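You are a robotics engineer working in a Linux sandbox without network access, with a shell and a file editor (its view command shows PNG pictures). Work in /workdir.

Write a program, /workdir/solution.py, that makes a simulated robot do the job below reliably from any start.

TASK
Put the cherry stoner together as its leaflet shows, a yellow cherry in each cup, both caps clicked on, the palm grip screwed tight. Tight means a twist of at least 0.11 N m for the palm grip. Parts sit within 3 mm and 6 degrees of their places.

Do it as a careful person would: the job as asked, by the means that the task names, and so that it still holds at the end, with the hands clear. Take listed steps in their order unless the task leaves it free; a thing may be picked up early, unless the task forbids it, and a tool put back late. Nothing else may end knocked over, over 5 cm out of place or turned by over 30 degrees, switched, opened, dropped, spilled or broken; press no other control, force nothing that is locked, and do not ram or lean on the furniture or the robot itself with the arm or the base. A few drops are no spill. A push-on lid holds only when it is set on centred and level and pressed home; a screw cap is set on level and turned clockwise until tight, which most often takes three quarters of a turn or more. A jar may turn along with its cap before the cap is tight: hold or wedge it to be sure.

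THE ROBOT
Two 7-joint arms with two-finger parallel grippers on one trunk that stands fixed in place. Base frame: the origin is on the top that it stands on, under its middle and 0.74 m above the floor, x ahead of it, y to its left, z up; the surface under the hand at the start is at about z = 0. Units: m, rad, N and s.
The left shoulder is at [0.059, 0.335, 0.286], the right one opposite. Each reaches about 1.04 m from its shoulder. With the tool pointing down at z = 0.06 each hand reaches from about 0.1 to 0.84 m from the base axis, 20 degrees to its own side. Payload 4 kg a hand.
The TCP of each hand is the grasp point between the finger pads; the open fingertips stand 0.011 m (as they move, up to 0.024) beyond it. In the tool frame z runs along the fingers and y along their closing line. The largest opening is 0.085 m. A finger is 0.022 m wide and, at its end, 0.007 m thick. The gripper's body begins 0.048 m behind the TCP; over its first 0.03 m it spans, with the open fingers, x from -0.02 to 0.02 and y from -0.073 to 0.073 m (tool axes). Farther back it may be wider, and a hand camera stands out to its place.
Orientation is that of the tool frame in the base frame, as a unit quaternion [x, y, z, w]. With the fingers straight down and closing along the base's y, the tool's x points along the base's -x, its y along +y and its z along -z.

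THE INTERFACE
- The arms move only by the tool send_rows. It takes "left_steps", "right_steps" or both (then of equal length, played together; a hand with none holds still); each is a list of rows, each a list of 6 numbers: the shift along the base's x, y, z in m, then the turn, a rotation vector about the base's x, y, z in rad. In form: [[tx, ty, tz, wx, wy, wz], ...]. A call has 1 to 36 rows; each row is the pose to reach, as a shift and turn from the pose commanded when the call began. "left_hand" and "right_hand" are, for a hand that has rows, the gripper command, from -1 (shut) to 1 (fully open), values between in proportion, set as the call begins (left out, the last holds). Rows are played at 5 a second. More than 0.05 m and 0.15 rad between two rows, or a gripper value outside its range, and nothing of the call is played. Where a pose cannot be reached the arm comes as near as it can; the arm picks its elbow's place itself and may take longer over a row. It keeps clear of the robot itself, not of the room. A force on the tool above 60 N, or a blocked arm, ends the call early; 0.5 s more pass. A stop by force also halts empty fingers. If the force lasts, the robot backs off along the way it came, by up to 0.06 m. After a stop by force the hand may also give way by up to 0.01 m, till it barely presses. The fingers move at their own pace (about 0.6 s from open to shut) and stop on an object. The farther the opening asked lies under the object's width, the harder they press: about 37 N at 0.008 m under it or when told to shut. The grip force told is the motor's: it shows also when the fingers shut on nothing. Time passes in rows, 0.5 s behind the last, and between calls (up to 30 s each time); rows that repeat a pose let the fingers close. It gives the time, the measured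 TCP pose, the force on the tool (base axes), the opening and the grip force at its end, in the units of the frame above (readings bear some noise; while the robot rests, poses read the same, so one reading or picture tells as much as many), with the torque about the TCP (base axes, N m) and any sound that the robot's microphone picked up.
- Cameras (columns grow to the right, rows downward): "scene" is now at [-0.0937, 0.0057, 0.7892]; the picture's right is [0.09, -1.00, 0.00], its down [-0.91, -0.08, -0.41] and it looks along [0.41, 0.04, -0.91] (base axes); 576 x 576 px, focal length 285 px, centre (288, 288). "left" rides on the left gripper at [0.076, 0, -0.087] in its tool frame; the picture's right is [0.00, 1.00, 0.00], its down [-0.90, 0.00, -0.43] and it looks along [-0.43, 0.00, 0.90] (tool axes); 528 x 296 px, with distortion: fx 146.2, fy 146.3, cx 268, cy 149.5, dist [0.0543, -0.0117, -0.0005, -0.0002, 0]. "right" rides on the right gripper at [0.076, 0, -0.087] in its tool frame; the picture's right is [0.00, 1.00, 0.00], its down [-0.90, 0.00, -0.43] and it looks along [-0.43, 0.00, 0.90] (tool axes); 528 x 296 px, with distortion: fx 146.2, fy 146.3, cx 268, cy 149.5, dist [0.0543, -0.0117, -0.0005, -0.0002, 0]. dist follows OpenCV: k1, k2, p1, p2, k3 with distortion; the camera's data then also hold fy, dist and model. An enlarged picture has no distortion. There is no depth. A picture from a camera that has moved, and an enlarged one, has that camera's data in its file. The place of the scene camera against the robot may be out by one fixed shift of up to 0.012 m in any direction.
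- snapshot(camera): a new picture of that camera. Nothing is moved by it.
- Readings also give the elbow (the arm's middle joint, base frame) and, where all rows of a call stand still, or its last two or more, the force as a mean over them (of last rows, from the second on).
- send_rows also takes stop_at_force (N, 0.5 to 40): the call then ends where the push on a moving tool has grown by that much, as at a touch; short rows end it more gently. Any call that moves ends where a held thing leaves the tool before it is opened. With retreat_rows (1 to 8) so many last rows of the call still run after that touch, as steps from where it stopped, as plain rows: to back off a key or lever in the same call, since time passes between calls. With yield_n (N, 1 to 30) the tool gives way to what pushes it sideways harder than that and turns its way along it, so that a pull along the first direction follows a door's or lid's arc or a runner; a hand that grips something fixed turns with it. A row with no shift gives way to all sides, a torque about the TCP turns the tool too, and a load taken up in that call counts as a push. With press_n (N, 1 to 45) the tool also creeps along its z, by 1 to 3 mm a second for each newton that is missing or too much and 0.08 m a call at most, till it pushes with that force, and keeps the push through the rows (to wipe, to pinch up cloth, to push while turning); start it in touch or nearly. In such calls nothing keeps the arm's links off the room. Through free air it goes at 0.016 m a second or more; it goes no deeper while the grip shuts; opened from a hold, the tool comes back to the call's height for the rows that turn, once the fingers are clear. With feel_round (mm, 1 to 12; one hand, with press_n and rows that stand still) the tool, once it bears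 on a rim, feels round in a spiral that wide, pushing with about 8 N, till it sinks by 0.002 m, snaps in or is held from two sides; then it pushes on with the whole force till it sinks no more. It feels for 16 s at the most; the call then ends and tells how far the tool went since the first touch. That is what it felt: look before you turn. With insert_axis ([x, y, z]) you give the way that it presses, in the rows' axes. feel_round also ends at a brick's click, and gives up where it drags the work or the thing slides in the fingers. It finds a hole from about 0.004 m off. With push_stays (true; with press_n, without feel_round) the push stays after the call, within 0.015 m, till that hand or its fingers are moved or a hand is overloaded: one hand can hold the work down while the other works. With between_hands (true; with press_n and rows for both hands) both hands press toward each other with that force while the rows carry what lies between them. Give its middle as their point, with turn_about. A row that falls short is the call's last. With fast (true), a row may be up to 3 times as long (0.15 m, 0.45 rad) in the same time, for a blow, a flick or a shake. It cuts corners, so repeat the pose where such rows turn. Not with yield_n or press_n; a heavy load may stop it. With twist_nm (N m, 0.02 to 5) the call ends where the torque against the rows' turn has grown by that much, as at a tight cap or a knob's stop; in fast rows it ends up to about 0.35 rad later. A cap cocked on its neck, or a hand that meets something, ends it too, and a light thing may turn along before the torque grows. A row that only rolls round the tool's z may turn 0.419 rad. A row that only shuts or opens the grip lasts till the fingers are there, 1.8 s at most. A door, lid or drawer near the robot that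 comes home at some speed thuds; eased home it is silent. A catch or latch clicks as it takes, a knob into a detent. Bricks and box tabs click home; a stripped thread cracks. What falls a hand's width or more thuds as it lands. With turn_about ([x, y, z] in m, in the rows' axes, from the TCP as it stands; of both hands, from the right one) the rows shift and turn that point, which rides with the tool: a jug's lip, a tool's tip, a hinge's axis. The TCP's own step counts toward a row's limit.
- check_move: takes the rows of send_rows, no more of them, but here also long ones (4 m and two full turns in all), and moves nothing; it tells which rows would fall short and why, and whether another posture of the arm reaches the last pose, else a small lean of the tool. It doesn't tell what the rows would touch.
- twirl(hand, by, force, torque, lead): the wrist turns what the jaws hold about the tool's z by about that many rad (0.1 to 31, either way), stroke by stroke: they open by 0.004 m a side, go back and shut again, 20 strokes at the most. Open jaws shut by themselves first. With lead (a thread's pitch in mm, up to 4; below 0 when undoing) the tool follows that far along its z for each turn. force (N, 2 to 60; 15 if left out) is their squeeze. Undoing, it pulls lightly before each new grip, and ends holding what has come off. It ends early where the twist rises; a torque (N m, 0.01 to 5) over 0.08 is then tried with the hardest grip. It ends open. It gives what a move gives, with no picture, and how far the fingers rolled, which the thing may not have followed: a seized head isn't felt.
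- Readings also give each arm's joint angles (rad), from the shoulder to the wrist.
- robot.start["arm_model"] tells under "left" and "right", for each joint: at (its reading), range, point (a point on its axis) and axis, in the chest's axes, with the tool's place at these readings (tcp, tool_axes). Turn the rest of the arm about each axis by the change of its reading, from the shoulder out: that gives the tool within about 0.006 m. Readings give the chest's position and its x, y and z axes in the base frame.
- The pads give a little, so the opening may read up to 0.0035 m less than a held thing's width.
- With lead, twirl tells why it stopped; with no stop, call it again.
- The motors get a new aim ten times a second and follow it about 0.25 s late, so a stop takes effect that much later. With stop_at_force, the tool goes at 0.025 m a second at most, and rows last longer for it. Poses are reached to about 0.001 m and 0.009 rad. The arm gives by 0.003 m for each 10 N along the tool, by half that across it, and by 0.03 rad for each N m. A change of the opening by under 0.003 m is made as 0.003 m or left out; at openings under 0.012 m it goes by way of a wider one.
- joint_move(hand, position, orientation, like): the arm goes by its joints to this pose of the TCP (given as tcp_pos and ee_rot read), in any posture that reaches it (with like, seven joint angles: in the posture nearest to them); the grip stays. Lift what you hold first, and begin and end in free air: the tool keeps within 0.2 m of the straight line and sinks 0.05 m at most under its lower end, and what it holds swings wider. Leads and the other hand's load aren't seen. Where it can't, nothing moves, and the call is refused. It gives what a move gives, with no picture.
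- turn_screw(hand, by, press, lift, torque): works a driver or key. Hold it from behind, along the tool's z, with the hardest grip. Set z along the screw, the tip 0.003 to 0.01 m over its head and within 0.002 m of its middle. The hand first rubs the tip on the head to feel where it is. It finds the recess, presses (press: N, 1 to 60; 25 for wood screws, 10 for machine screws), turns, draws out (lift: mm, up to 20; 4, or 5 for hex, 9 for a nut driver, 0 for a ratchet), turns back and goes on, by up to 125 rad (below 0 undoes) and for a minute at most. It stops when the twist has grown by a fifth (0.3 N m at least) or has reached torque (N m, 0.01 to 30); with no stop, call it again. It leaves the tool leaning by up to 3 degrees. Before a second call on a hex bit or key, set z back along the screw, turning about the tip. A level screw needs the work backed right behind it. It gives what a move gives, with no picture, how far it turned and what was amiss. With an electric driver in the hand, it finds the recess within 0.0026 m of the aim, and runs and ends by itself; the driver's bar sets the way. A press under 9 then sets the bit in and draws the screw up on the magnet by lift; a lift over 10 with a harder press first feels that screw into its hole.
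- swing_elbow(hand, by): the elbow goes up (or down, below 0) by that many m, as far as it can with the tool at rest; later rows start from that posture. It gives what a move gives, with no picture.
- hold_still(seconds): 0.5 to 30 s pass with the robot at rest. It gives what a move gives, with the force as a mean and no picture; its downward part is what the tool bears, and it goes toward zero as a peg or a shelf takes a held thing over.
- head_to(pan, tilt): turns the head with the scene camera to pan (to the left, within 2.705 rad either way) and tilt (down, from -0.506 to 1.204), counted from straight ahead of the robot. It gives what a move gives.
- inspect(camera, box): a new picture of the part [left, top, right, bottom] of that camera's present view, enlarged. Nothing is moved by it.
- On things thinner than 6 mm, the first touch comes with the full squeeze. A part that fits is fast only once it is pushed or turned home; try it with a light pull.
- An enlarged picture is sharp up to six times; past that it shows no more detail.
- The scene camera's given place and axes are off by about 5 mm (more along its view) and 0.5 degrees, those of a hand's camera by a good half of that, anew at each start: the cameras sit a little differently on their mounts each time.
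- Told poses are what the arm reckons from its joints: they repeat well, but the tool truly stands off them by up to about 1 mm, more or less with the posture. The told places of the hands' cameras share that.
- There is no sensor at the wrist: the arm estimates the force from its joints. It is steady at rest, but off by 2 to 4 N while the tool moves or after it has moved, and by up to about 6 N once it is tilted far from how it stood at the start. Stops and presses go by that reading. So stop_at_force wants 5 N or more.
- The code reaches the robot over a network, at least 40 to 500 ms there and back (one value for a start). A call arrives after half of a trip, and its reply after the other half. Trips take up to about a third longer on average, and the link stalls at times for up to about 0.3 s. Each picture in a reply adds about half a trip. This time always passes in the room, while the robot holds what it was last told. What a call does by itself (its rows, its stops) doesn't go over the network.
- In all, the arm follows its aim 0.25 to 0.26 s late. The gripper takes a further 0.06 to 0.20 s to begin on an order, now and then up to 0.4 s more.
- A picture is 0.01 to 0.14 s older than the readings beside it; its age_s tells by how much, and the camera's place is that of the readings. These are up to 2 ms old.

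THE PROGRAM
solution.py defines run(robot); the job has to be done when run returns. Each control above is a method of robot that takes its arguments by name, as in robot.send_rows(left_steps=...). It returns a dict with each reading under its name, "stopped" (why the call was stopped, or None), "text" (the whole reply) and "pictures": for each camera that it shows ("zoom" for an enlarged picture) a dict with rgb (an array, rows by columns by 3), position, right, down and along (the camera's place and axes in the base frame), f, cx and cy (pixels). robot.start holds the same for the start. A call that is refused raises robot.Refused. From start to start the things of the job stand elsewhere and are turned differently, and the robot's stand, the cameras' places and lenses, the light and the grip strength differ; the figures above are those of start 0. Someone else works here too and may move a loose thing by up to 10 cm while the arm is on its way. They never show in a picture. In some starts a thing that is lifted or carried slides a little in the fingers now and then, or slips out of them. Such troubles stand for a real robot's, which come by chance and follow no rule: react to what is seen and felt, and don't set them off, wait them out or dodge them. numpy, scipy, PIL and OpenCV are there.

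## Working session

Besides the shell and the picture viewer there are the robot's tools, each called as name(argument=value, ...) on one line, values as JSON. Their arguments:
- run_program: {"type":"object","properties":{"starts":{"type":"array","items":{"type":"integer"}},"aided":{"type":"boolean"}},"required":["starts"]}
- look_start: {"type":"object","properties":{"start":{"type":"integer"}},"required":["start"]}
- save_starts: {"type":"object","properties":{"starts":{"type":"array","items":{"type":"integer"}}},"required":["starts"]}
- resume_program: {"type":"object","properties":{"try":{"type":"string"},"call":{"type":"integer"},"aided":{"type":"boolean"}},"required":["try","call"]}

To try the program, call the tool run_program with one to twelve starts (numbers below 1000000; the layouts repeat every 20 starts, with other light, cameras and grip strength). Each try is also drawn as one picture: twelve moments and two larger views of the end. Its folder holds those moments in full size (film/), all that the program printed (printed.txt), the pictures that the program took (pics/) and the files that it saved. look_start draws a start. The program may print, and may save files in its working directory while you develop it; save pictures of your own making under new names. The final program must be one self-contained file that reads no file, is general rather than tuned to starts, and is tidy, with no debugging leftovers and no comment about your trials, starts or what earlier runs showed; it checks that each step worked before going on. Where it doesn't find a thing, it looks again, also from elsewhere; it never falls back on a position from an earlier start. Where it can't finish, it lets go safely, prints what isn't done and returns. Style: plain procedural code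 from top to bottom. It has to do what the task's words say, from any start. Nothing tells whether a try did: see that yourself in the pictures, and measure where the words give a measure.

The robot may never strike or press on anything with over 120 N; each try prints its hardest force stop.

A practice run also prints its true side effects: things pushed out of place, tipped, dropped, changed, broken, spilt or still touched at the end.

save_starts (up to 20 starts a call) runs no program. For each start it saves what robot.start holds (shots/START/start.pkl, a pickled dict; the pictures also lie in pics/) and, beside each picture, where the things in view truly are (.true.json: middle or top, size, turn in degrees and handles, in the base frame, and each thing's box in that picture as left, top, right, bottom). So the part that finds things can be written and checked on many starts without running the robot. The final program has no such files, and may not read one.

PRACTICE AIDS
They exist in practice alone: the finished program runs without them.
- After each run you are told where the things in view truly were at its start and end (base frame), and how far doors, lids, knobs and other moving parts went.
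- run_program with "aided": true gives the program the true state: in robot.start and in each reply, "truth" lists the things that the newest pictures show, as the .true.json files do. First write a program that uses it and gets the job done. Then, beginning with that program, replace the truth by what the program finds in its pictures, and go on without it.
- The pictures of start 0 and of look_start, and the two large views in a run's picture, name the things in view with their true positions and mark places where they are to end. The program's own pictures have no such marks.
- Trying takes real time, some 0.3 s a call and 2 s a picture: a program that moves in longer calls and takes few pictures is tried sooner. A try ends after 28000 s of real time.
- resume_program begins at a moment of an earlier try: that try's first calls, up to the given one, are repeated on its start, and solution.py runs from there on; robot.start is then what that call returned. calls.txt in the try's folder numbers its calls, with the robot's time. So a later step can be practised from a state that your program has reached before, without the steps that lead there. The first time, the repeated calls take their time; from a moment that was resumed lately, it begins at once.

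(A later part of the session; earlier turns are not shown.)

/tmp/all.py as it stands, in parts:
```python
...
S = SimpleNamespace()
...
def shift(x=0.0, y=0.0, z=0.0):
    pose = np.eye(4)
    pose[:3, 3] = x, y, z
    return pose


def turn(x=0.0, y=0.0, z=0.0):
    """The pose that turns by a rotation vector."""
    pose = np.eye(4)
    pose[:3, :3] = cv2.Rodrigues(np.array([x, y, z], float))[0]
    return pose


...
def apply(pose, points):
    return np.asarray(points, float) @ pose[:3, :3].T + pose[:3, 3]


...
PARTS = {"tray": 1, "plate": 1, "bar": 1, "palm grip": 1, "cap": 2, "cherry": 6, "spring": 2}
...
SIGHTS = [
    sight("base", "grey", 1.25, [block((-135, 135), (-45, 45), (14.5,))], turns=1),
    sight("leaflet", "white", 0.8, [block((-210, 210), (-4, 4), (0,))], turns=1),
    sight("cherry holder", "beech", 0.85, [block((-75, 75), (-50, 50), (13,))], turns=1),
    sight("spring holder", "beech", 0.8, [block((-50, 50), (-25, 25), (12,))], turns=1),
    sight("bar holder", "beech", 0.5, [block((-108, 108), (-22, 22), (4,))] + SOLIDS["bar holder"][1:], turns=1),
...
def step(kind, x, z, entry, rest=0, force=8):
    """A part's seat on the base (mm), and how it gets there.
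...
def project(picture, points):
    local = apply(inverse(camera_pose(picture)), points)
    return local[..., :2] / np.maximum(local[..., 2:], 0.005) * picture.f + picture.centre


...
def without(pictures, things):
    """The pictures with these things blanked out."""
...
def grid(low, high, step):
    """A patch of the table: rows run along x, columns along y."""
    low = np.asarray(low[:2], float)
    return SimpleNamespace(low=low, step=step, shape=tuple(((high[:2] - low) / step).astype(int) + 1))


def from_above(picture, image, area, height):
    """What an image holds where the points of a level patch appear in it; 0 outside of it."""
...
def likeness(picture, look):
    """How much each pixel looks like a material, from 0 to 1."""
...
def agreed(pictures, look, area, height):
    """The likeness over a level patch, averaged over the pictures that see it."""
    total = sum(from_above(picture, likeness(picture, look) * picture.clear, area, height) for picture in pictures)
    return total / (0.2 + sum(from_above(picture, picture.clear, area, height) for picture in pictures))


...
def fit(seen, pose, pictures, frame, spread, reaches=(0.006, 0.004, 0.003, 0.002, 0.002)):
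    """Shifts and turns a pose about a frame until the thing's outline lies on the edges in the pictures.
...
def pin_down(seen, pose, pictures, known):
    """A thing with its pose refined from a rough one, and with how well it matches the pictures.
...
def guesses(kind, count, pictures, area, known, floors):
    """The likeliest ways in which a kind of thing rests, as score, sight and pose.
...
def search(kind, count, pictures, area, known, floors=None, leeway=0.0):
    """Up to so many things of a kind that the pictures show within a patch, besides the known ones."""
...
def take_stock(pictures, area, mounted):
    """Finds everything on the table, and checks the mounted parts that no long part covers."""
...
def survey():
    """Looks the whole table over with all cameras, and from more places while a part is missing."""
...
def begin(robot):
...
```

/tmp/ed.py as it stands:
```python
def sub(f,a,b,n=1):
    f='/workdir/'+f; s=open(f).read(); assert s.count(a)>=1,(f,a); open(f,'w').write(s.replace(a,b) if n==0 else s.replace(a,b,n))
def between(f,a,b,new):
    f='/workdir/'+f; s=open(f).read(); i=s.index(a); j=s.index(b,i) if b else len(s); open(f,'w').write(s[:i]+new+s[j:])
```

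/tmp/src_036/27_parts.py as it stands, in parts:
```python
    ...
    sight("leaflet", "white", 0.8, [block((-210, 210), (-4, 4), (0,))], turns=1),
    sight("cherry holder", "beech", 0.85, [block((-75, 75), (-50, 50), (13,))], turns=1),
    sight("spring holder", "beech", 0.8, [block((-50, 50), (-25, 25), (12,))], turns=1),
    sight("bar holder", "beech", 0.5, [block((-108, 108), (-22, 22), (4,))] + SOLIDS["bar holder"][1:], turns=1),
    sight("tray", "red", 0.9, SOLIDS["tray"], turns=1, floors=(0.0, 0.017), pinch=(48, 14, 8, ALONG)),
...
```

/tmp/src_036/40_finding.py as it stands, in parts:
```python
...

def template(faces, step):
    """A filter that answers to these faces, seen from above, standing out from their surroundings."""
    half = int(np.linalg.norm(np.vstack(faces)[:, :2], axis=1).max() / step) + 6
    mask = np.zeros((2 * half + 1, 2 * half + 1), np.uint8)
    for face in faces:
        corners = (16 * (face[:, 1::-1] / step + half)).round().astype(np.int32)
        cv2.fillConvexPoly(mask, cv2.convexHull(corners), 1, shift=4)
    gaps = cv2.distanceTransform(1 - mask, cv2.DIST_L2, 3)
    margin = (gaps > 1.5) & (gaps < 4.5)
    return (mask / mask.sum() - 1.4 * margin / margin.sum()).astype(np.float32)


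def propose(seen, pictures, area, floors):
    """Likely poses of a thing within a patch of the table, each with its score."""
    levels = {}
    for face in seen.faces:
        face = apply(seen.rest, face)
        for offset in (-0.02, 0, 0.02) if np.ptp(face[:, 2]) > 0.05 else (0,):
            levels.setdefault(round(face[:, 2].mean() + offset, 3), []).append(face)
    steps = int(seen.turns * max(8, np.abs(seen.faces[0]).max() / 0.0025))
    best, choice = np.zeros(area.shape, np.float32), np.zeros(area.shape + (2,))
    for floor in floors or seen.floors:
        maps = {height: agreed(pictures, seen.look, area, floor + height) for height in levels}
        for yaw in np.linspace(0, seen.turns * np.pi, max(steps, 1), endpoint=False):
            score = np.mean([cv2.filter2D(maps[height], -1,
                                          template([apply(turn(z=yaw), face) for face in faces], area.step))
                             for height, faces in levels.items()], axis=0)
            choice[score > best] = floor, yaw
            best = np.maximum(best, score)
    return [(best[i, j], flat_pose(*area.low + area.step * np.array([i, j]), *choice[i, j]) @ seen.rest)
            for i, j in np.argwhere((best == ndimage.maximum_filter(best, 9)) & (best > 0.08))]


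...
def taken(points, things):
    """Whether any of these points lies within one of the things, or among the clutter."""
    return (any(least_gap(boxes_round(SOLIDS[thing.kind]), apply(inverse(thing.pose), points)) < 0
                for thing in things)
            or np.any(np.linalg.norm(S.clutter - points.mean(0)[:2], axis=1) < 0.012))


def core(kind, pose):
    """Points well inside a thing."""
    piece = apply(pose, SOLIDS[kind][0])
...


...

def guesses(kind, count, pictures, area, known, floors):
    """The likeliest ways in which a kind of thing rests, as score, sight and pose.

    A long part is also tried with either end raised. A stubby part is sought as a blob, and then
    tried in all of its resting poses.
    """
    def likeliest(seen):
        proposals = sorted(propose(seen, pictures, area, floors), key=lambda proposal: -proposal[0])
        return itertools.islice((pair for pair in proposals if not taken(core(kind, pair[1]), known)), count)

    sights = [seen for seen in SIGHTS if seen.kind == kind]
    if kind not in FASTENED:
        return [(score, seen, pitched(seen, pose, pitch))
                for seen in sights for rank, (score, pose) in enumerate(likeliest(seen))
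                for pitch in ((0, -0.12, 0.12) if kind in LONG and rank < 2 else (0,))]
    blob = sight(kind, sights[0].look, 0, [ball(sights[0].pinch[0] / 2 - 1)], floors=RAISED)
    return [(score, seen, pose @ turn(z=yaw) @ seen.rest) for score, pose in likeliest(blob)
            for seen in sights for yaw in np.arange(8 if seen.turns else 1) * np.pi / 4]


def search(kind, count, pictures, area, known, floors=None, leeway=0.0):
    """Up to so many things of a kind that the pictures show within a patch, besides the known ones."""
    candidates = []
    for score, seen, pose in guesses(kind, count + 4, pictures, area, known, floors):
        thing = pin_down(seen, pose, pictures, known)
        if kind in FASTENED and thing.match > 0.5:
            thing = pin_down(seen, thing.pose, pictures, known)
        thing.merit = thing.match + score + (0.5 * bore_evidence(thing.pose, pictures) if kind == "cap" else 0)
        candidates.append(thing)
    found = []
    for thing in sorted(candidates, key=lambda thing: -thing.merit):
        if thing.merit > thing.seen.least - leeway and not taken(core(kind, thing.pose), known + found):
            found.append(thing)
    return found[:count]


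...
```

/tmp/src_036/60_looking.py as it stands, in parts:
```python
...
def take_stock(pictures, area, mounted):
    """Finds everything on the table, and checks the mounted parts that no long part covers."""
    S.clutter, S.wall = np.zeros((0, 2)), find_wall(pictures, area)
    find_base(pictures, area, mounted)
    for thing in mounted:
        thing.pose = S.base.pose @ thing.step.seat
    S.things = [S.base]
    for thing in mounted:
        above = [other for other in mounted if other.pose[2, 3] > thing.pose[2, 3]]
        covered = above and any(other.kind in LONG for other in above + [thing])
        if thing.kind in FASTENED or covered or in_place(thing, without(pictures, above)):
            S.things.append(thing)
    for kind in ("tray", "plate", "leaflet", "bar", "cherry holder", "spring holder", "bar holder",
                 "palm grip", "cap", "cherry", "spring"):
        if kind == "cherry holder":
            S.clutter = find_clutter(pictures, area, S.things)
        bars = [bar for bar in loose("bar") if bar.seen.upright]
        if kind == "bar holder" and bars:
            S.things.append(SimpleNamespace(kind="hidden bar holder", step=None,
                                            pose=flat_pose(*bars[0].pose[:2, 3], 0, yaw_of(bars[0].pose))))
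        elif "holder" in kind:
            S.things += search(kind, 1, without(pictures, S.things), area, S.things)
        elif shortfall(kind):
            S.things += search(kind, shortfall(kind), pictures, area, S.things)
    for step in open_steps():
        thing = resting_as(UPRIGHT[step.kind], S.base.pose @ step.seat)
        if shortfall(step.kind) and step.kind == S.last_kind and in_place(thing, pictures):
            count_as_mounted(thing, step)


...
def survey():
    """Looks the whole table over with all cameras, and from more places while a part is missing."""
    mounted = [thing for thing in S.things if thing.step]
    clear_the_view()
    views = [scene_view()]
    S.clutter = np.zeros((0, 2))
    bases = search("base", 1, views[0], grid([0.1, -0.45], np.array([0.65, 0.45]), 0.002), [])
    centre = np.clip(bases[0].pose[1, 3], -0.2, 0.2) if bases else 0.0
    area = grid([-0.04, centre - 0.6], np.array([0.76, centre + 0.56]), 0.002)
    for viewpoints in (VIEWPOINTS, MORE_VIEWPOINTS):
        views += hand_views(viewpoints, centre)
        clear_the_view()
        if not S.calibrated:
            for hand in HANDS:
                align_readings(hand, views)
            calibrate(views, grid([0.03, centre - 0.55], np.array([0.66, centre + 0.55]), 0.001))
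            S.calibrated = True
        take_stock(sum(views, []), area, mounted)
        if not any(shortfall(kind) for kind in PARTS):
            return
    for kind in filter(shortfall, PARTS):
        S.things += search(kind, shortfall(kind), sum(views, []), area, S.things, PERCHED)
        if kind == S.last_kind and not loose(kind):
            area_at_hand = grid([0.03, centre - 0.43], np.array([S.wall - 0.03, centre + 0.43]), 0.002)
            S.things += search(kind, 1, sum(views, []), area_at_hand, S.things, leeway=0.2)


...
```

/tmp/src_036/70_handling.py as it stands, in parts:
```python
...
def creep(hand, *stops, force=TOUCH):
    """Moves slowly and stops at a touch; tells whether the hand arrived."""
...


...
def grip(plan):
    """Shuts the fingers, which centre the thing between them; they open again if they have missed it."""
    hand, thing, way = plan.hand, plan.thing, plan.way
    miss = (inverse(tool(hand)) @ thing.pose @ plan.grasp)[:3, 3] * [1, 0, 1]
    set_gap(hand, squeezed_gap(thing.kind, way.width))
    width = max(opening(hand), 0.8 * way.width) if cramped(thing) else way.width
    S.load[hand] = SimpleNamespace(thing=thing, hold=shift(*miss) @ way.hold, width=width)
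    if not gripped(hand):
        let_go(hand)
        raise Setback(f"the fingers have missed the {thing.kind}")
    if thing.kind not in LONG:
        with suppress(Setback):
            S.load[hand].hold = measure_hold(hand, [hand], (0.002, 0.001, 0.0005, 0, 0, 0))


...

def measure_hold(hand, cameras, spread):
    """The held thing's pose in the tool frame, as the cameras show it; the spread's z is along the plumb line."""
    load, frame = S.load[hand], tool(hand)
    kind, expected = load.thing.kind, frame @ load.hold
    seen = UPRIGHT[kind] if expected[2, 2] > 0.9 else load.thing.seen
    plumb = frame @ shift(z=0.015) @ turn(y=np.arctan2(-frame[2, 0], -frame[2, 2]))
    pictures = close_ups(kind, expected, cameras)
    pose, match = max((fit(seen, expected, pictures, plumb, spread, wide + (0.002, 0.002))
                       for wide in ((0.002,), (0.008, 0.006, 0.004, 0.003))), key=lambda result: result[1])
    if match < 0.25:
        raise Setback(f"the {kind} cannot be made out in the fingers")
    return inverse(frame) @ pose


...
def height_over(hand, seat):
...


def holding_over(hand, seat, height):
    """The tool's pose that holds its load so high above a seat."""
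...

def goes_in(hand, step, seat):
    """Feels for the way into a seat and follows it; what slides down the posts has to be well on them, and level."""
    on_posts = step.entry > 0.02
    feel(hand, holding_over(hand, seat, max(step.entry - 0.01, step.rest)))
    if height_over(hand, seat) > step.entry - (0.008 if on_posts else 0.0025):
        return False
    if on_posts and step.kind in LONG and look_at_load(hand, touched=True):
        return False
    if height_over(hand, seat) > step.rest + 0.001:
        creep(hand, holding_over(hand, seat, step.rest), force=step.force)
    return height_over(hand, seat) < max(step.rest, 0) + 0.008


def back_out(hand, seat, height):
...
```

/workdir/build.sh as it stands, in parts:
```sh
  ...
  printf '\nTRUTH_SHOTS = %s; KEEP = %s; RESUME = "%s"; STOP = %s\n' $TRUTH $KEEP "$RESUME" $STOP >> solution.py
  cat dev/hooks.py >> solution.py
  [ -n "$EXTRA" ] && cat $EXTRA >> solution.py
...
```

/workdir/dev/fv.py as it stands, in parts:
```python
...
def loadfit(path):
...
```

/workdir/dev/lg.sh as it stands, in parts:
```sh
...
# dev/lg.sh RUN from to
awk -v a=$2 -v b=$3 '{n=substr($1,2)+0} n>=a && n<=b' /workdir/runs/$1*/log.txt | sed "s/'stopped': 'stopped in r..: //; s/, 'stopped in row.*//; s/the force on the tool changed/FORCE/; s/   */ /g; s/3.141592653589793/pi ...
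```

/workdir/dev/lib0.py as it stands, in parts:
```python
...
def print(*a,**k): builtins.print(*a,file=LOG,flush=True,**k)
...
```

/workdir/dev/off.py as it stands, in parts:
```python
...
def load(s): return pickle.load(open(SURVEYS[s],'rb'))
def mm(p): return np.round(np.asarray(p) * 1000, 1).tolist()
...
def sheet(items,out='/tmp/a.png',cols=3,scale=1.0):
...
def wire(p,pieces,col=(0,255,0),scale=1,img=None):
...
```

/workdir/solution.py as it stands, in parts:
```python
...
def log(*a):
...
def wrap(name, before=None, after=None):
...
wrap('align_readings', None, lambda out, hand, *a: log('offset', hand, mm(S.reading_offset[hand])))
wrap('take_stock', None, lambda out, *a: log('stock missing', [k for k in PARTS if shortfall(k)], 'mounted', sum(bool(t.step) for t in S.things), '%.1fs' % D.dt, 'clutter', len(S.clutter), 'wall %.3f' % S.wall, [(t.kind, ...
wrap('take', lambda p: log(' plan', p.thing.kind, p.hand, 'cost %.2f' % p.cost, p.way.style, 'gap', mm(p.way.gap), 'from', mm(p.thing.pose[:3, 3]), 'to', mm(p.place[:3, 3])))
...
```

View /tmp/a.png

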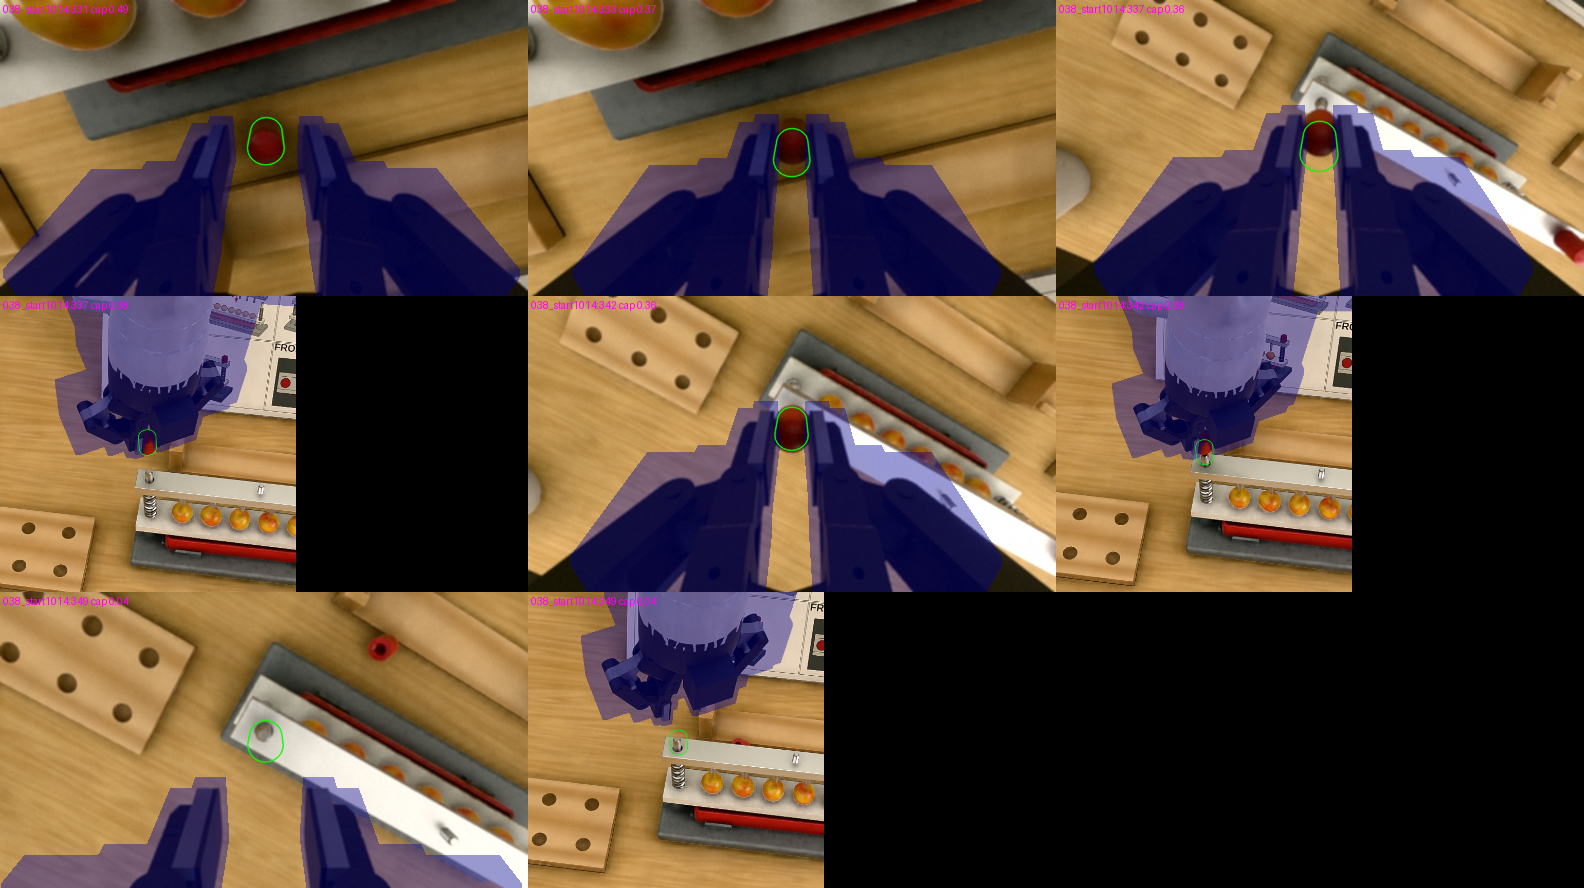

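```bash
cd /workdir && cat > /tmp/t.py <<'EOF'
__name__='x'
exec(open('/workdir/dev/fv.py').read())
d=loadfit('runs/038_start1014/fit0333.pkl'); seen=SIGHTS[d['seen']]
frame=d['tools']['right']; plumb = frame @ shift(z=0.015) @ turn(y=np.arctan2(-frame[2, 0], -frame[2, 2]))
for reaches in ((0.002,0.002,0.002),(0.003,0.002,0.002),(0.008,0.006,0.004,0.003,0.002,0.002)):
    p,m=fit(seen,d['before'],d['pictures'],plumb,np.array((0.002, 0.001, 0.0005, 0, 0, 0)),reaches); print(reaches,mm(p[:3,3]-d['before'][:3,3]),m)
p=d['pictures'][0]
im=wire(p,[apply(d['before'],f) for f in seen.faces],(0,255,0),4)
L=cv2.resize(likeness(p,'red'),None,fx=4,fy=4)
c=(project(p,apply(d['before'],[[0,0,.01]]))[0]*4).astype(int)
cr=lambda a:a[c[1]-220:c[1]+220,c[0]-220:c[0]+220]
sheet([('rgb',np.clip(cr(im)*2.0,0,255).astype(np.uint8)),('like',cr(L)),('clear',cr(cv2.resize(p.clear.astype(np.float32),None,fx=4,fy=4)))])
EOF
python3 /tmp/t.py; cat runs/03[3-8]*/log.txt | grep "  grip " | python3 -c "
import sys,re,numpy as np,collections
D=collections.defaultdict(list)
for l in sys.stdin:
    m=re.search(r'grip (.*) match ([\d.]+) moved \[(.*?)\]',l); D[m[1]].append([float(m[2]),np.linalg.norm(eval(m[3]))])
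for k,v in D.items():
    v=np.array(v); print(k,len(v),'match pct',np.percentile(v[:,0],[0,2,10,50]).round(2),'moved',np.sort(v[:,1])[-8:].round(1), 'median',np.median(v[:,1]).round(1))
"
```

```text
(0.002, 0.002, 0.002) [-1.8, 0.6, -0.1] 0.3658249656875412
(0.003, 0.002, 0.002) [-1.8, 0.6, -0.1] 0.36532166251888526
(0.008, 0.006, 0.004, 0.003, 0.002, 0.002) [4.5, -1.3, 0.1] 0.3710347219389312
cherry 370 match pct [0.16 0.26 0.45 0.63] moved [1.7 1.8 1.8 1.9 2.  2.1 2.4 2.8] median 0.6
spring 128 match pct [0.31 0.43 0.52 0.66] moved [1.4 1.5 1.6 1.6 1.7 1.9 2.3 2.6] median 0.6
cap 127 match pct [0.   0.25 0.48 0.64] moved [1.7 1.7 1.7 1.7 1.8 3.8 4.7 5.1] median 0.8
palm grip 66 match pct [0.44 0.5  0.6  0.8 ] moved [1.2 1.2 1.2 1.2 1.6 1.7 1.9 2.6] median 0.6
```

View /tmp/a.png

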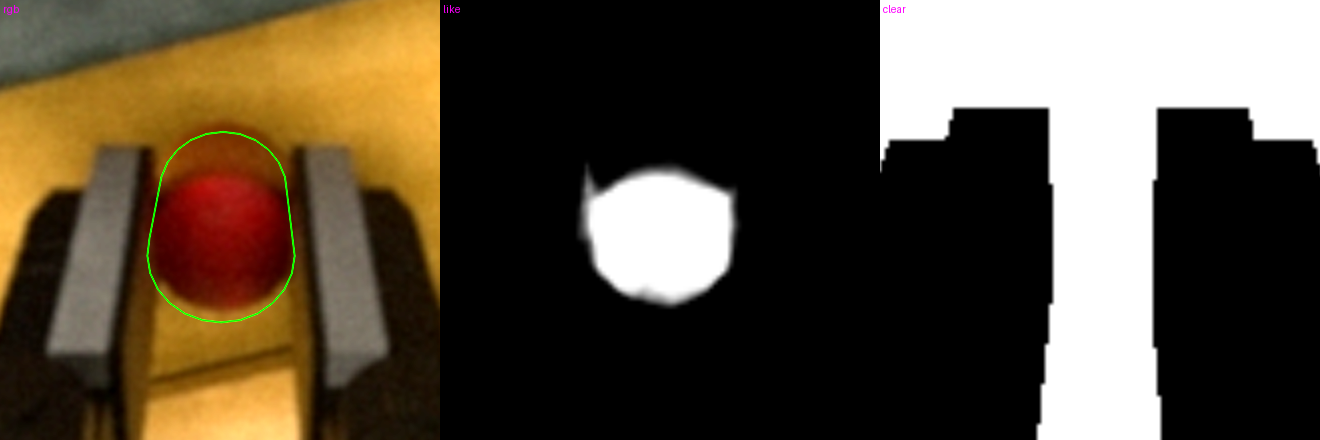

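```bash
cd /workdir && grep -H "  grip cap" runs/03[3-8]*/log.txt | python3 -c "
import sys,re,numpy as np
for l in sys.stdin:
    m=re.search(r'runs/(.*?)/log.txt:\[(\d+).*match ([\d.]+) moved \[(.*?)\]',l)
    if float(m[3])<0.45 or np.linalg.norm(eval(m[4]))>2: print(m[1],m[2],m[3],m[4])
"; grep -H "SLID" runs/03[3-8]*/log.txt | cut -c6-120
```

```text
033_start92 314 0.43 0.1, 1.6, -0.1
033_start94 390 0.39 -1.6, 0.4, -0.1
034_start102 299 0.28 -1.6, -0.0, -0.1
034_start114 411 0.33 3.8, 0.1, 0.2
034_start114 556 0.32 -1.3, -0.3, -0.5
036_start158 481 0.43 -0.3, -0.2, -0.1
037_start122 298 0.22 -1.7, -0.1, -0.1
037_start126 335 0.40 0.1, 1.1, -0.0
038_start1014 333 0.37 4.5, -1.3, 0.1
038_start1014 414 0.00 0.1, -0.1, -0.0
038_start1022 383 0.17 -5.1, -0.3, -0.2
033_start93/log.txt:[118 167]   load SLID tray match 0.81 moved [0.3, -0.0, -1.3] turned [-2.2, -0.0, 0.0] (3 pics 
033_start94/log.txt:[109 152]   load SLID tray match 0.84 moved [-0.5, -0.0, -1.4] turned [1.8, -0.0, -0.0] (3 pics
033_start95/log.txt:[73 93]   load SLID tray match 0.76 moved [0.1, -0.0, -2.6] turned [0.8, -0.0, 0.0] (3 pics to 
033_start95/log.txt:[298 458]   load SLID bar match 0.72 moved [0.3, -0.0, -5.5] turned [0.0, 0.0, -0.0] (3 pics to
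034_start105/log.txt:[74 122]   load SLID tray match 0.76 moved [-0.2, 0.0, -3.0] turned [-0.4, -0.0, -0.0] (3 pics
034_start107/log.txt:[193 248]   load SLID tray match 0.90 moved [0.4, -0.0, -10.3] turned [0.0, -0.0, -0.0] (3 pic
035_start111/log.txt:[392 753]   load SLID bar match 0.85 moved [0.8, -0.0, -7.7] turned [0.0, -0.0, -0.0] (3 pics 
035_start117/log.txt:[231 317]   load SLID plate match 0.77 moved [-0.3, -0.0, -5.0] turned [-0.0, 0.0, 0.0] (3 pic
037_start122/log.txt:[91 152]   load SLID plate match 0.79 moved [-0.3, -0.0, -4.6] turned [-0.0, -0.0, 0.0] (3 pic
037_start131/log.txt:[65 100]   load SLID tray match 0.86 moved [0.1, -0.0, -9.4] turned [0.0, 0.0, -0.0] (3 pics t
038_start1014/log.txt:[342 560]   load SLID cap match 0.36 moved [-0.0, 0.0, -12.7] turned [0.0, -0.0, -0.0] (2 pic
038_start1017/log.txt:[115 152]   load SLID plate match 0.77 moved [-0.1, -0.0, -6.2] turned [-0.2, -0.0, -0.0] (3 
038_start1017/log.txt:[283 436]   load SLID spring match 0.60 moved [0.0, -0.1, -5.8] turned [-0.0, 0.0, -0.0] (2 p
038_start1019/log.txt:[64 93]   load SLID tray match 0.71 moved [-0.2, 0.0, -4.5] turned [0.0, 0.0, -0.0] (3 pics t
038_start1021/log.txt:[311 520]   load SLID spring match 0.73 moved [0.3, -0.4, 3.5] turned [-0.0, -0.0, 0.0] (2 pi
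038_start1024/log.txt:[135 226]   load SLID tray match 0.81 moved [0.2, 0.0, -14.0] turned [-0.0, 0.0, -0.0] (3 pic
038_start1025/log.txt:[65 112]   load SLID tray match 0.85 moved [-0.4, -0.0, -4.6] turned [-0.0, 0.0, -0.0] (3 pic
```

```bash
cd /workdir && grep -H "FASTEN" runs/0[23]*/log.txt | cut -c6-60 | tail -12; grep -H "stop=20" runs/03[3-8]*/log.txt | grep -v "snap" | cut -c6-230 | sed "s/'stopped in row.*//" ; grep -h "stop=20" runs/03[3-8]*/log.txt | grep -c snap;  grep -h "stop=20" runs/03[3-8]*/log.txt | grep snap | grep -vc stopped; grep -h "stop=20" runs/03[7-8]*/log.txt | sed "s/'stopped': 'stopped in r..: //; s/, 'stopped in row.*//" | head -8
```

```text
021_start53/log.txt:[439 612] FASTEN cap
021_start53/log.txt:[494 663] FASTEN cap
021_start53/log.txt:[548 718] FASTEN cap
021_start53/log.txt:[602 773] FASTEN cap
021_start53/log.txt:[656 829] FASTEN cap
021_start53/log.txt:[710 885] FASTEN cap
021_start53/log.txt:[764 938] FASTEN cap
021_start53/log.txt:[818 992] FASTEN cap
025_start77/log.txt:[372 569] FASTEN cap
038_start1014/log.txt:[345 567]    rows right 1 stop=20 -> [361.0, 97.5, 162.6] gap 17.5 F [2.1, -1.3, 9.8]  
110
62
[338 524]    rows right 1 stop=20 -> [358.9, -136.5, 148.8] gap 17.7 F [-3.5, -1.9, 15.0] sw -0.18 {'heard': 'snap'}
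[359 564]    rows left 1 stop=20 -> [358.7, 96.8, 147.9] gap 17.3 F [-2.0, 5.2, 15.2] sw -0.50 {'heard': 'snap'}
[309 610]    rows left 1 stop=20 -> [358.1, -134.8, 152.1] gap 18.0 F [0.1, 5.0, 16.5]  {'heard': 'snap'}
[328 652]    rows left 1 stop=20 -> [356.9, 97.2, 151.8] gap 17.7 F [-0.3, 6.8, 18.6]  {'heard': 'snap'}
[319 500]    rows right 1 stop=20 -> [358.4, -135.8, 152.0] gap 17.6 F [-0.7, -1.7, -2.1]  {the force on the tool changed ', 'heard': 'snap'
[340 538]    rows left 1 stop=20 -> [359.0, 94.3, 152.0] gap 17.6 F [0.6, 2.2, 19.3]  {'heard': 'snap'}
[326 525]    rows right 1 stop=20 -> [358.8, -137.0, 152.0] gap 17.6 F [0.7, 0.3, -0.3]  {the force on the tool changed ', 'heard': 'snap'
[347 565]    rows left 1 stop=20 -> [354.3, 95.6, 150.8] gap 18.1 F [0.3, 0.3, -0.3] sw -0.31 {the force on the tool changed ', 'heard': 'snap'
```

```bash
cd /workdir && df -h /workdir /tmp | tail -2; du -sh runs; cat > /tmp/e.py <<'EOF'
exec(open('/tmp/ed.py').read())
sub('src/70_handling.py', '''            S.load[hand].hold = measure_hold(hand, [hand], (0.002, 0.001, 0.0005, 0, 0, 0))''',
 '''            S.load[hand].hold = measure_hold(hand, [hand], (0.002, 0.001, 0.0005, 0, 0, 0), least=0.45)''')
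sub('src/70_handling.py', 'def measure_hold(hand, cameras, spread):', 'def measure_hold(hand, cameras, spread, least=0.25):')
sub('src/70_handling.py', '''    pose, match = max((fit(seen, expected, pictures, plumb, spread, wide + (0.002, 0.002))
                       for wide in ((0.002,), (0.008, 0.006, 0.004, 0.003))), key=lambda result: result[1])
    if match < 0.25:''', '''    near, far = (fit(seen, expected, pictures, plumb, spread, reaches + (0.002, 0.002))
                 for reaches in ((0.002,), (0.008, 0.006, 0.004, 0.003)))
    pose, match = far if far[1] > near[1] + 0.04 else near
    if match < least:''')
sub('src/70_handling.py', '''    if height_over(hand, seat) > step.rest + 0.001:
        creep(hand, holding_over(hand, seat, step.rest), force=step.force)
    return''', '''    if height_over(hand, seat) > step.rest + 0.001:
        unresisted = creep(hand, holding_over(hand, seat, step.rest), force=step.force)
        if step.kind == "cap" and unresisted:
            return "snap" in S.sounds
    return''')
sub('dev/hooks.py', "wrap('take_stock', None,", '''def dump_stock(pictures, area, mounted):
    if KEEP: pickle.dump(dict(mount=S.mount, area=area, pictures=[dict(camera=p.camera, rgb=cv2.imencode('.png', p.rgb)[1], told=p.told, f=p.f, centre=p.centre, clear=np.packbits(p.clear), wood=p.wood) for p in pictures]), open('stock%04d.pkl' % D.n, 'wb'))
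wrap('take_stock', dump_stock,''')
EOF
python3 /tmp/e.py; cat > dev/sv.py <<'EOF'
def experiment(robot):
    begin(robot); survey()
EOF
./build.sh dev TRUTH=0 STOP=12 EXTRA=dev/sv.py
```

```text
/dev/vda        252G   21G   61G  26% /
/dev/vda        252G   21G   61G  26% /
20G	runs
1989 solution.py
```

run_program(starts=[1022,1019], aided=true)

```text
start 1022: the program ran to its end; ended at 116 s after 87 calls; force stops 0; side effects: none; picture: runs/039_start1022/film.png
truly, at the start (base frame, m): stone tray middle [0.463, 0.221, 0.012], turned -93.0 degrees; cup plate middle [0.277, -0.003, 0.005], turned -90.0 degrees; yellow cherry middle [0.122, 0.093, 0.012], turned -136.0 degrees; yellow cherry middle [0.394, 0.353, 0.012], turned -117.0 degrees; yellow cherry middle [0.137, 0.268, 0.012], turned 23.0 degrees; yellow cherry middle [0.405, 0.306, 0.012], turned -92.0 degrees; yellow cherry middle [0.398, 0.263, 0.012], turned -104.0 degrees; yellow cherry middle [0.159, -0.095, 0.012], turned -54.0 degrees; return spring middle [0.243, -0.21, 0.028], turned -106.0 degrees; return spring middle [0.333, -0.359, 0.028], turned -39.0 degrees; punch bar middle [0.453, -0.066, 0.037], turned -90.0 degrees; post cap middle [0.13, -0.17, 0.01], turned 103.0 degrees; post cap middle [0.505, 0.033, 0.01], turned -129.0 degrees; palm grip middle [0.322, -0.207, 0.017], turned 84.0 degrees; punch bar holder middle [0.453, -0.066, 0.023], turned -90.0 degrees; cherry stoner leaflet middle [0.647, -0.02, 0.133], turned -90.0 degrees
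truly, at the end (base frame, m): stone tray middle [0.463, 0.221, 0.012], turned -93.0 degrees; cup plate middle [0.277, -0.003, 0.005], turned -90.0 degrees; yellow cherry middle [0.122, 0.093, 0.012], turned -136.0 degrees; yellow cherry middle [0.394, 0.353, 0.012], turned -117.0 degrees; yellow cherry middle [0.137, 0.268, 0.012], turned 23.0 degrees; yellow cherry middle [0.405, 0.306, 0.012], turned -92.0 degrees; yellow cherry middle [0.398, 0.263, 0.012], turned -104.0 degrees; yellow cherry middle [0.159, -0.095, 0.012], turned -54.0 degrees; return spring middle [0.243, -0.21, 0.028], turned -106.0 degrees; return spring middle [0.333, -0.359, 0.028], turned -39.0 degrees; punch bar middle [0.453, -0.066, 0.037], turned -90.0 degrees; post cap middle [0.13, -0.17, 0.01], turned 103.0 degrees; post cap middle [0.505, 0.033, 0.01], turned -129.0 degrees; palm grip middle [0.322, -0.207, 0.017], turned 84.0 degrees; blue chive pot middle [0.438, -0.535, 0.057], turned -90.0 degrees; orange basil pot middle [0.388, -0.445, 0.046], turned -90.0 degrees

start 1019: the program ran to its end; ended at 70 s after 49 calls; force stops 0; side effects: none; picture: runs/039_start1019/film.png
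truly, at the start (base frame, m): stone tray middle [0.454, 0.341, 0.012], turned -89.0 degrees; cup plate middle [0.226, 0.013, 0.005], turned -106.0 degrees; yellow cherry middle [0.216, 0.354, 0.012], turned -28.0 degrees; yellow cherry middle [0.218, 0.235, 0.012], turned -3.0 degrees; yellow cherry middle [0.318, 0.452, 0.012], turned -56.0 degrees; yellow cherry middle [0.264, 0.222, 0.012], turned 86.0 degrees; yellow cherry middle [0.609, 0.329, 0.012], turned 138.0 degrees; yellow cherry middle [0.515, 0.258, 0.012], turned 150.0 degrees; return spring middle [0.333, -0.25, 0.028], turned 135.0 degrees; return spring middle [0.521, -0.132, 0.028], turned -133.0 degrees; punch bar middle [0.246, 0.04, 0.022], turned -72.0 degrees; post cap middle [0.567, -0.271, 0.01], turned -41.0 degrees; post cap middle [0.493, -0.243, 0.01], turned 109.0 degrees; palm grip middle [0.127, -0.075, 0.017], turned -99.0 degrees; spring holder middle [0.428, -0.17, 0.016], turned -90.0 degrees; cherry stoner leaflet middle [0.648, 0.058, 0.133], turned -91.0 degrees
truly, at the end (base frame, m): stone tray middle [0.454, 0.341, 0.012], turned -89.0 degrees; cup plate middle [0.226, 0.013, 0.005], turned -106.0 degrees; yellow cherry middle [0.216, 0.354, 0.012], turned -28.0 degrees; yellow cherry middle [0.218, 0.235, 0.012], turned -3.0 degrees; yellow cherry middle [0.318, 0.452, 0.012], turned -56.0 degrees; yellow cherry middle [0.264, 0.222, 0.012], turned 86.0 degrees; yellow cherry middle [0.609, 0.329, 0.012], turned 138.0 degrees; yellow cherry middle [0.515, 0.258, 0.012], turned 150.0 degrees; return spring middle [0.333, -0.25, 0.028], turned 135.0 degrees; return spring middle [0.521, -0.132, 0.028], turned -133.0 degrees; punch bar middle [0.246, 0.04, 0.022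], turned -72.0 degrees; post cap middle [0.567, -0.271, 0.01], turned -41.0 degrees; post cap middle [0.493, -0.243, 0.01], turned 109.0 degrees; palm grip middle [0.127, -0.075, 0.017], turned -99.0 degrees; planter tank middle [0.433, -0.66, 0.034], turned -90.0 degrees; herb planter leaflet middle [0.647, -0.66, 0.133], turned -90.0 degrees
```

```bash
cd /workdir && rm -rf runs/01[2-9]_*/pics runs/02*/pics runs/03[0-5]*/pics; du -sh runs; cat > dev/stock.py <<'EOF'
__name__='x'
exec(open('/workdir/dev/fv.py').read())
def restock(path):
    d=loadfit(path); S.base=None; S.base_yaw=np.pi/2; S.last_kind=None; S.things=[]
    take_stock(d['pictures'],d['area'],[]); return d
def top(d,lo,hi,h=0.01,step=0.0005,look=None):
    a=grid(lo,np.array(hi),step); P=d['pictures']
    if look: return agreed(P,look,a,h)[::-1,::-1]
    tot=sum(from_above(p,p.rgb*p.clear[...,None],a,h) for p in P); w=sum(from_above(p,p.clear,a,h) for p in P)
    return (tot/(w[...,None]+1e-3)).astype(np.uint8)[::-1,::-1]
EOF
cat > /tmp/t.py <<'EOF'
exec(open('/workdir/dev/stock.py').read())
d=restock('runs/039_start1022/stock0048.pkl'); P=d['pictures']
known=[t for t in S.things if t.kind!='cherry']
print('clutter near',S.clutter[np.linalg.norm(S.clutter-[.398,.263],axis=1)<0.05])
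for score,seen,pose in guesses('cherry',14,P,d['area'],known,None):
    t=pin_down(seen,pose,P,known); print(round(score,2),mm(pose[:3,3]),mm(t.pose[:3,3]),round(t.match,2))
lo,hi=[.33,.19],[.47,.39]
it=[('top',top(d,lo,hi,0.012)),('fruit',top(d,lo,hi,0.012,look='fruit'))]
d=restock('runs/039_start1019/stock0048.pkl'); P=d['pictures']
lo,hi=[.40,-.07],[.56,.22]
it+=[('top',top(d,lo,hi,0.004)),('beech',top(d,lo,hi,0.004,look='beech')),('beech',top(d,lo,hi,0.04,look='beech'))]
known=[t for t in S.things if t.kind in ('base','tray','plate','leaflet','bar','cherry holder','spring holder')]; Q=without(P,known)
for score,seen,pose in guesses('bar holder',5,Q,d['area'],known,None):
    t=pin_down(seen,pose,Q,known); print(round(score,2),mm(pose[:3,3]),mm(t.pose[:3,3]),round(t.match,2))
sheet(it)
EOF
python3 /tmp/t.py
```

```text
12G	runs
clutter near []
0.79 [136.0, 268.2, 0.0] [136.7, 267.9, 0.0] 0.9
0.7 [120.0, 92.2, 0.0] [120.8, 93.2, -0.0] 0.88
0.64 [394.0, 354.2, 0.0] [394.1, 353.1, 0.0] 0.91
0.39 [404.0, 306.2, 0.0] [405.0, 306.8, 0.0] 0.82
0.38 [160.0, -93.8, 0.0] [158.4, -95.3, -0.0] 0.66
0.14 [268.0, -547.8, 0.0] [266.4, -547.8, -0.0] 0.2
0.11 [-40.0, 170.2, 11.0] [-42.5, 168.2, 12.8] 0.24
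0.1 [426.0, 196.2, 0.0] [426.2, 196.3, 0.0] 0.18
0.1 [406.0, -485.8, 11.0] [403.4, -488.0, 0.0] 0.24
0.09 [-40.0, -189.8, 11.0] [-45.5, -188.9, 0.0] 0.12
0.09 [-8.0, -411.8, 11.0] [-11.0, -412.3, 0.0] 0.05
0.09 [428.0, 148.2, 11.0] [423.5, 148.6, -0.0] 0.14
0.09 [-24.0, -415.8, 0.0] [-17.0, -415.5, -0.0] 0.11
0.08 [428.0, 216.2, 0.0] [426.9, 216.6, 0.0] 0.2
0.11 [292.0, 84.7, 0.0] [294.6, 83.2, -0.0] 0.1
0.1 [292.0, 110.7, 0.0] [293.5, 108.7, -0.0] 0.09
0.1 [404.0, 360.7, 0.0] [400.6, 357.2, 0.0] 0.05
0.1 [406.0, 320.7, 0.0] [403.9, 321.0, -0.0] 0.06
0.09 [40.0, -491.3, 0.0] [38.1, -496.6, 0.0] 0.02
```

View /tmp/a.png

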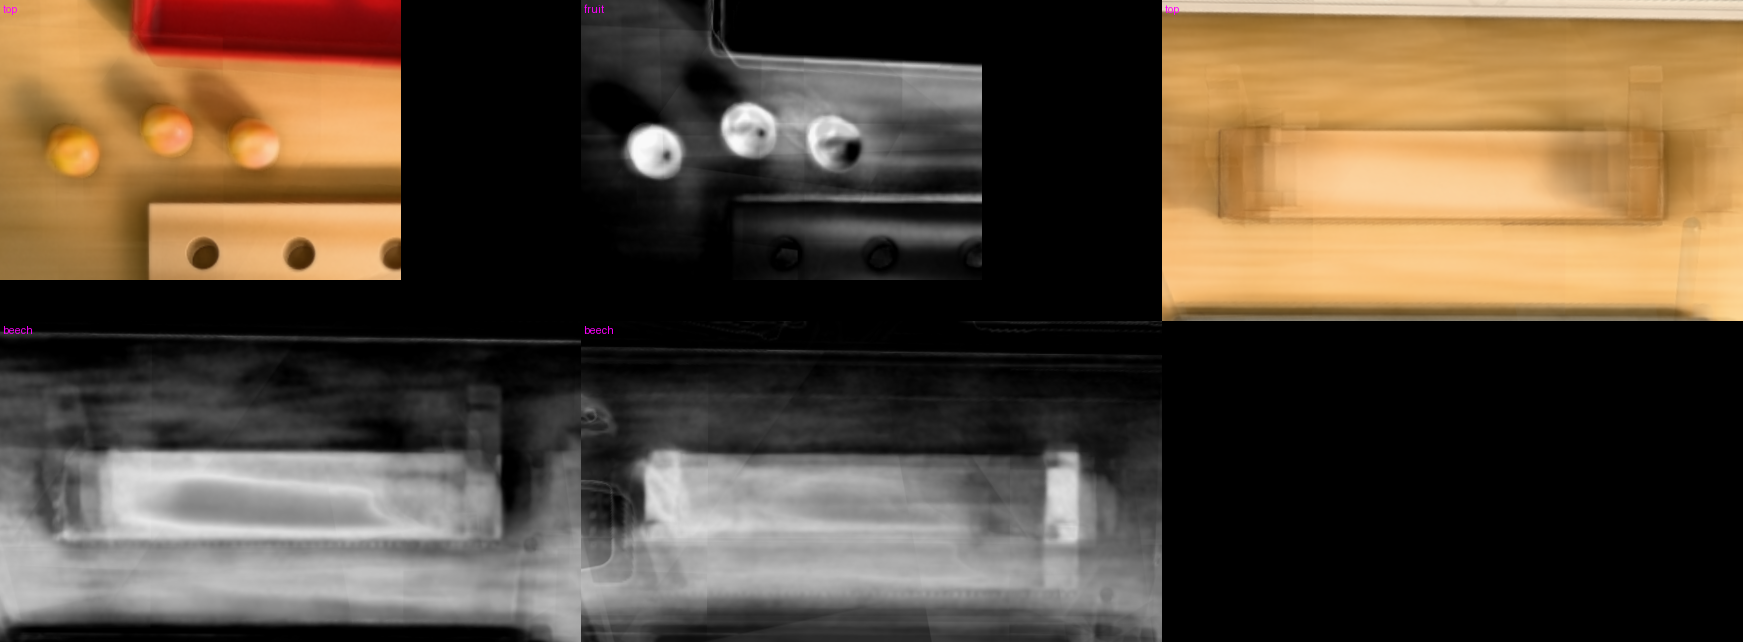

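```bash
cd /workdir && cat > /tmp/e.py <<'EOF'
exec(open('/tmp/ed.py').read())
f='src/40_finding.py'
sub(f,'''def template(faces, step):
    """A filter that answers to these faces, seen from above, standing out from their surroundings."""''','''def template(faces, step, lenient):
    """A filter that answers to these faces, seen from above, standing out from their surroundings.

    A lenient one does not mind surroundings that look much the same, as they do in a patch of sunlight.
    """''')
sub(f,'(mask / mask.sum() - 1.4 * margin / margin.sum())','(mask / mask.sum() - (1.0 if lenient else 1.4) * margin / margin.sum())')
sub(f,'def propose(seen, pictures, area, floors):','def propose(seen, pictures, area, floors, lenient):')
sub(f,'for face in faces], area.step))','for face in faces], area.step, lenient))')
sub(f,'def guesses(kind, count, pictures, area, known, floors):','def guesses(kind, count, pictures, area, known, floors, lenient):')
sub(f,'propose(seen, pictures, area, floors), key','propose(seen, pictures, area, floors, lenient), key')
sub(f,'floors=None, leeway=0.0):','floors=None, lenient=False):')
sub(f,'guesses(kind, count + 4, pictures, area, known, floors):','guesses(kind, count + (12 if lenient else 4), pictures, area, known, floors, lenient):')
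sub(f,'thing.seen.least - leeway and','thing.seen.least - 0.15 * (lenient and kind in PARTS) and')
sub('src/60_looking.py','leeway=0.2','lenient=True')
EOF
python3 /tmp/e.py; cat > /tmp/t.py <<'EOF'
exec(open('/workdir/dev/stock.py').read())
import sys
files=['runs/039_start1022/stock0048.pkl','runs/039_start1019/stock0048.pkl']
for f in files:
    d=restock(f); P=d['pictures']; c=S.base.pose[1,3]
    A=grid([0.03, c - 0.43], np.array([S.wall - 0.03, c + 0.43]), 0.002)
    for kind in ('cherry','bar holder','spring holder','cherry holder','spring','cap','palm grip'):
        known=S.things; Q=without(P,known) if 'holder' in kind else P; t0=time.time()
        C=[]
        for score,seen,pose in guesses(kind,13,Q,A,known,None,True):
            t=pin_down(seen,pose,Q,known)
            if not taken(core(kind,t.pose),known): C.append((round(float(score+t.match),2),round(float(score),2),mm(t.pose[:2,3])))
        print(f[5:18],kind,sorted(C)[::-1][:3],'%.0fs'%(time.time()-t0))
EOF
python3 /tmp/t.py; cat dev/det.py | head -40
```

```text
039_start1022 cherry [(0.86, 0.26, [398.4, 264.2]), (0.41, 0.22, [426.1, 196.9]), (0.41, 0.21, [426.9, 216.6])] 1s
039_start1022 bar holder [(0.5, 0.3, [406.1, 184.3]), (0.4, 0.2, [83.9, -186.5]), (0.34, 0.2, [322.3, 158.3])] 3s
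039_start1022 spring holder [(0.88, 0.57, [410.2, 219.5]), (0.83, 0.54, [409.9, 244.4]), (0.61, 0.33, [455.8, -436.8])] 2s
039_start1022 cherry holder [(0.57, 0.29, [44.6, -206.8]), (0.45, 0.21, [569.3, 324.6]), (0.37, 0.23, [487.8, -431.6])] 2s
039_start1022 spring [(0.4, 0.14, [276.6, -83.8]), (0.4, 0.11, [276.9, -51.3]), (0.39, 0.12, [276.5, -20.0])] 3s
039_start1022 cap [] 0s
039_start1022 palm grip [(0.42, 0.26, [451.9, 408.0]), (0.42, 0.16, [733.1, -279.3]), (0.41, 0.26, [435.6, 431.4])] 8s
039_start1019 cherry [(0.36, 0.09, [482.9, -23.8]), (0.32, 0.13, [472.9, 177.6])] 0s
039_start1019 bar holder [(0.89, 0.22, [472.9, 77.7]), (0.64, 0.2, [473.3, 132.5]), (0.39, 0.16, [431.1, 4.2])] 4s
039_start1019 spring holder [(0.52, 0.23, [433.4, 82.5]), (0.52, 0.23, [433.2, 69.0]), (0.5, 0.26, [432.1, 191.0])] 2s
039_start1019 cherry holder [(0.49, 0.31, [458.7, 165.2]), (0.47, 0.32, [451.1, 96.9]), (0.42, 0.31, [452.6, 46.4])] 2s
039_start1019 spring [(0.56, 0.3, [81.8, -126.6]), (0.48, 0.11, [517.3, -112.1]), (0.42, 0.15, [211.5, -32.3])] 2s
039_start1019 cap [(0.36, 0.1, [563.1, -258.1]), (0.33, 0.1, [561.6, -247.2]), (0.33, 0.1, [561.6, -247.4])] 0s
039_start1019 palm grip [(0.35, 0.14, [509.9, 528.7]), (0.35, 0.11, [563.5, 521.0]), (0.34, 0.17, [414.0, 514.7])] 6s
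exec(open('/workdir/dev/off.py').read())
A=grid(np.array([0.0,-0.6]),np.array([0.75,0.65]),0.002)
def centre(kind,pose):
    p=np.vstack(SOLIDS[kind]); return apply(pose,(p.min(0)+p.max(0))/2)
for s in map(int,sys.argv[1:]):
    P=sum(survey(s),[]); S.clutter=np.zeros((0,2)); known=[]; out=[]; t0=time.time()
    for k in ('base','tray','plate','leaflet','bar','clutter','cherry holder','spring holder','bar holder','palm grip','cap','cherry','spring'):
        if k=='clutter':
            S.clutter=find_clutter(P,A,known); out.append('clutter %d y%s'%(len(S.clutter),mm(np.percentile(S.clutter[:,1],[0,100])) if len(S.clutter) else '')); continue
        if k=='bar holder' and [t for t in known if t.kind=='bar' and t.pose[2,2]>.9]: continue
        T=[t for t in TRUTH[s%20] if t['kind']=={'palm grip':'grip'}.get(k,k)]
        n=PARTS.get(k,1); F=search(k,n+1,without(P,known) if 'holder' in k else P,A,known); known+=F[:n]; o=[]
        for i,f in enumerate(F):
            c=centre(k,f.pose); e=min([(c-t['centre']) for t in T]+[np.ones(3)],key=np.linalg.norm); d=np.linalg.norm(e)*1000
            o.append(('x' if i>=n else '')+'%d'%(f.merit*100)+('L' if f.pose[2,2]<.5 else '')+('' if i>=n and d>10 or d<2.5 or not T else '(%.0f %.0f %.0f)'%tuple(e*1000) if d<20 else '(@%d,%d)'%tuple(c[:2]*1000)))
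        out.append(k[:2]+k.split()[-1][:1]+' '+' '.join(o)+(' MISSING' if len(F)<n else ''))
    print(s,'%.0fs'%(time.time()-t0),'; '.join(out),flush=True)
    pickle.dump((known,S.clutter),open(f'/tmp/world{s}.pkl','wb'))
```

```bash
cd /workdir && cat > /tmp/e.py <<'EOF'
exec(open('/tmp/ed.py').read())
sub('src/40_finding.py','0.15 * (lenient and kind in PARTS) and','0.15 * lenient and')
sub('src/27_parts.py','"cherry holder", "beech", 0.85','"cherry holder", "beech", 1.0')
sub('src/27_parts.py','"spring holder", "beech", 0.8','"spring holder", "beech", 1.0')
sub('src/27_parts.py','"bar holder", "beech", 0.5','"bar holder", "beech", 0.75')
sub('src/60_looking.py','without(pictures, S.things), area, S.things)','without(pictures, S.things), area, S.things, lenient=True)')
sub('dev/det.py',"else P,A,known)","else P,A,known,None,'holder' in k)")
EOF
python3 /tmp/e.py; cat dev/detall.sh; timeout 570 sh dev/detall.sh | sed 's/bab.*clutter [0-9]* y\[[^]]*\];//; s/; pag.*//' | cut -c1-150
```

```text
export OMP_NUM_THREADS=1; cd /workdir; (python3 dev/det.py 20 21 22 23 24 25 26 27 28 29 > /tmp/o1 & python3 dev/det.py 30 31 32 33 34 35 36 37 38 39 46 > /tmp/o2; wait); cat /tmp/o1 /tmp/o2
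20 31s  chh 148; sph 147
21 31s  chh 135; sph 143
22 32s  chh 150; sph 150
23 33s  chh 149; sph 148
24 36s  chh 141; sph 148; bah 86(-0 -8 0)
25 30s  chh 142; sph 132
26 27s  chh 121(-2 -3 -1); sph 138
27 30s  chh 147; sph 150
28 31s  chh 145; sph 137
29 29s  chh 152; sph 142
30 31s  chh 140; sph 148
31 31s  chh 154; sph 150
32 33s  chh 131; sph 140
33 29s  chh 134; sph 130
34 29s  chh 146; sph 149
35 27s  chh 154; sph 128
36 35s  chh 134; sph 141; bah 98(1 -3 0)
37 26s  chh 148; sph 142
38 32s  chh 144; sph 130; bah 78(-1 -7 0)
39 33s  chh 140; sph 143; bah 87
46 24s  chh 131; sph 150
```

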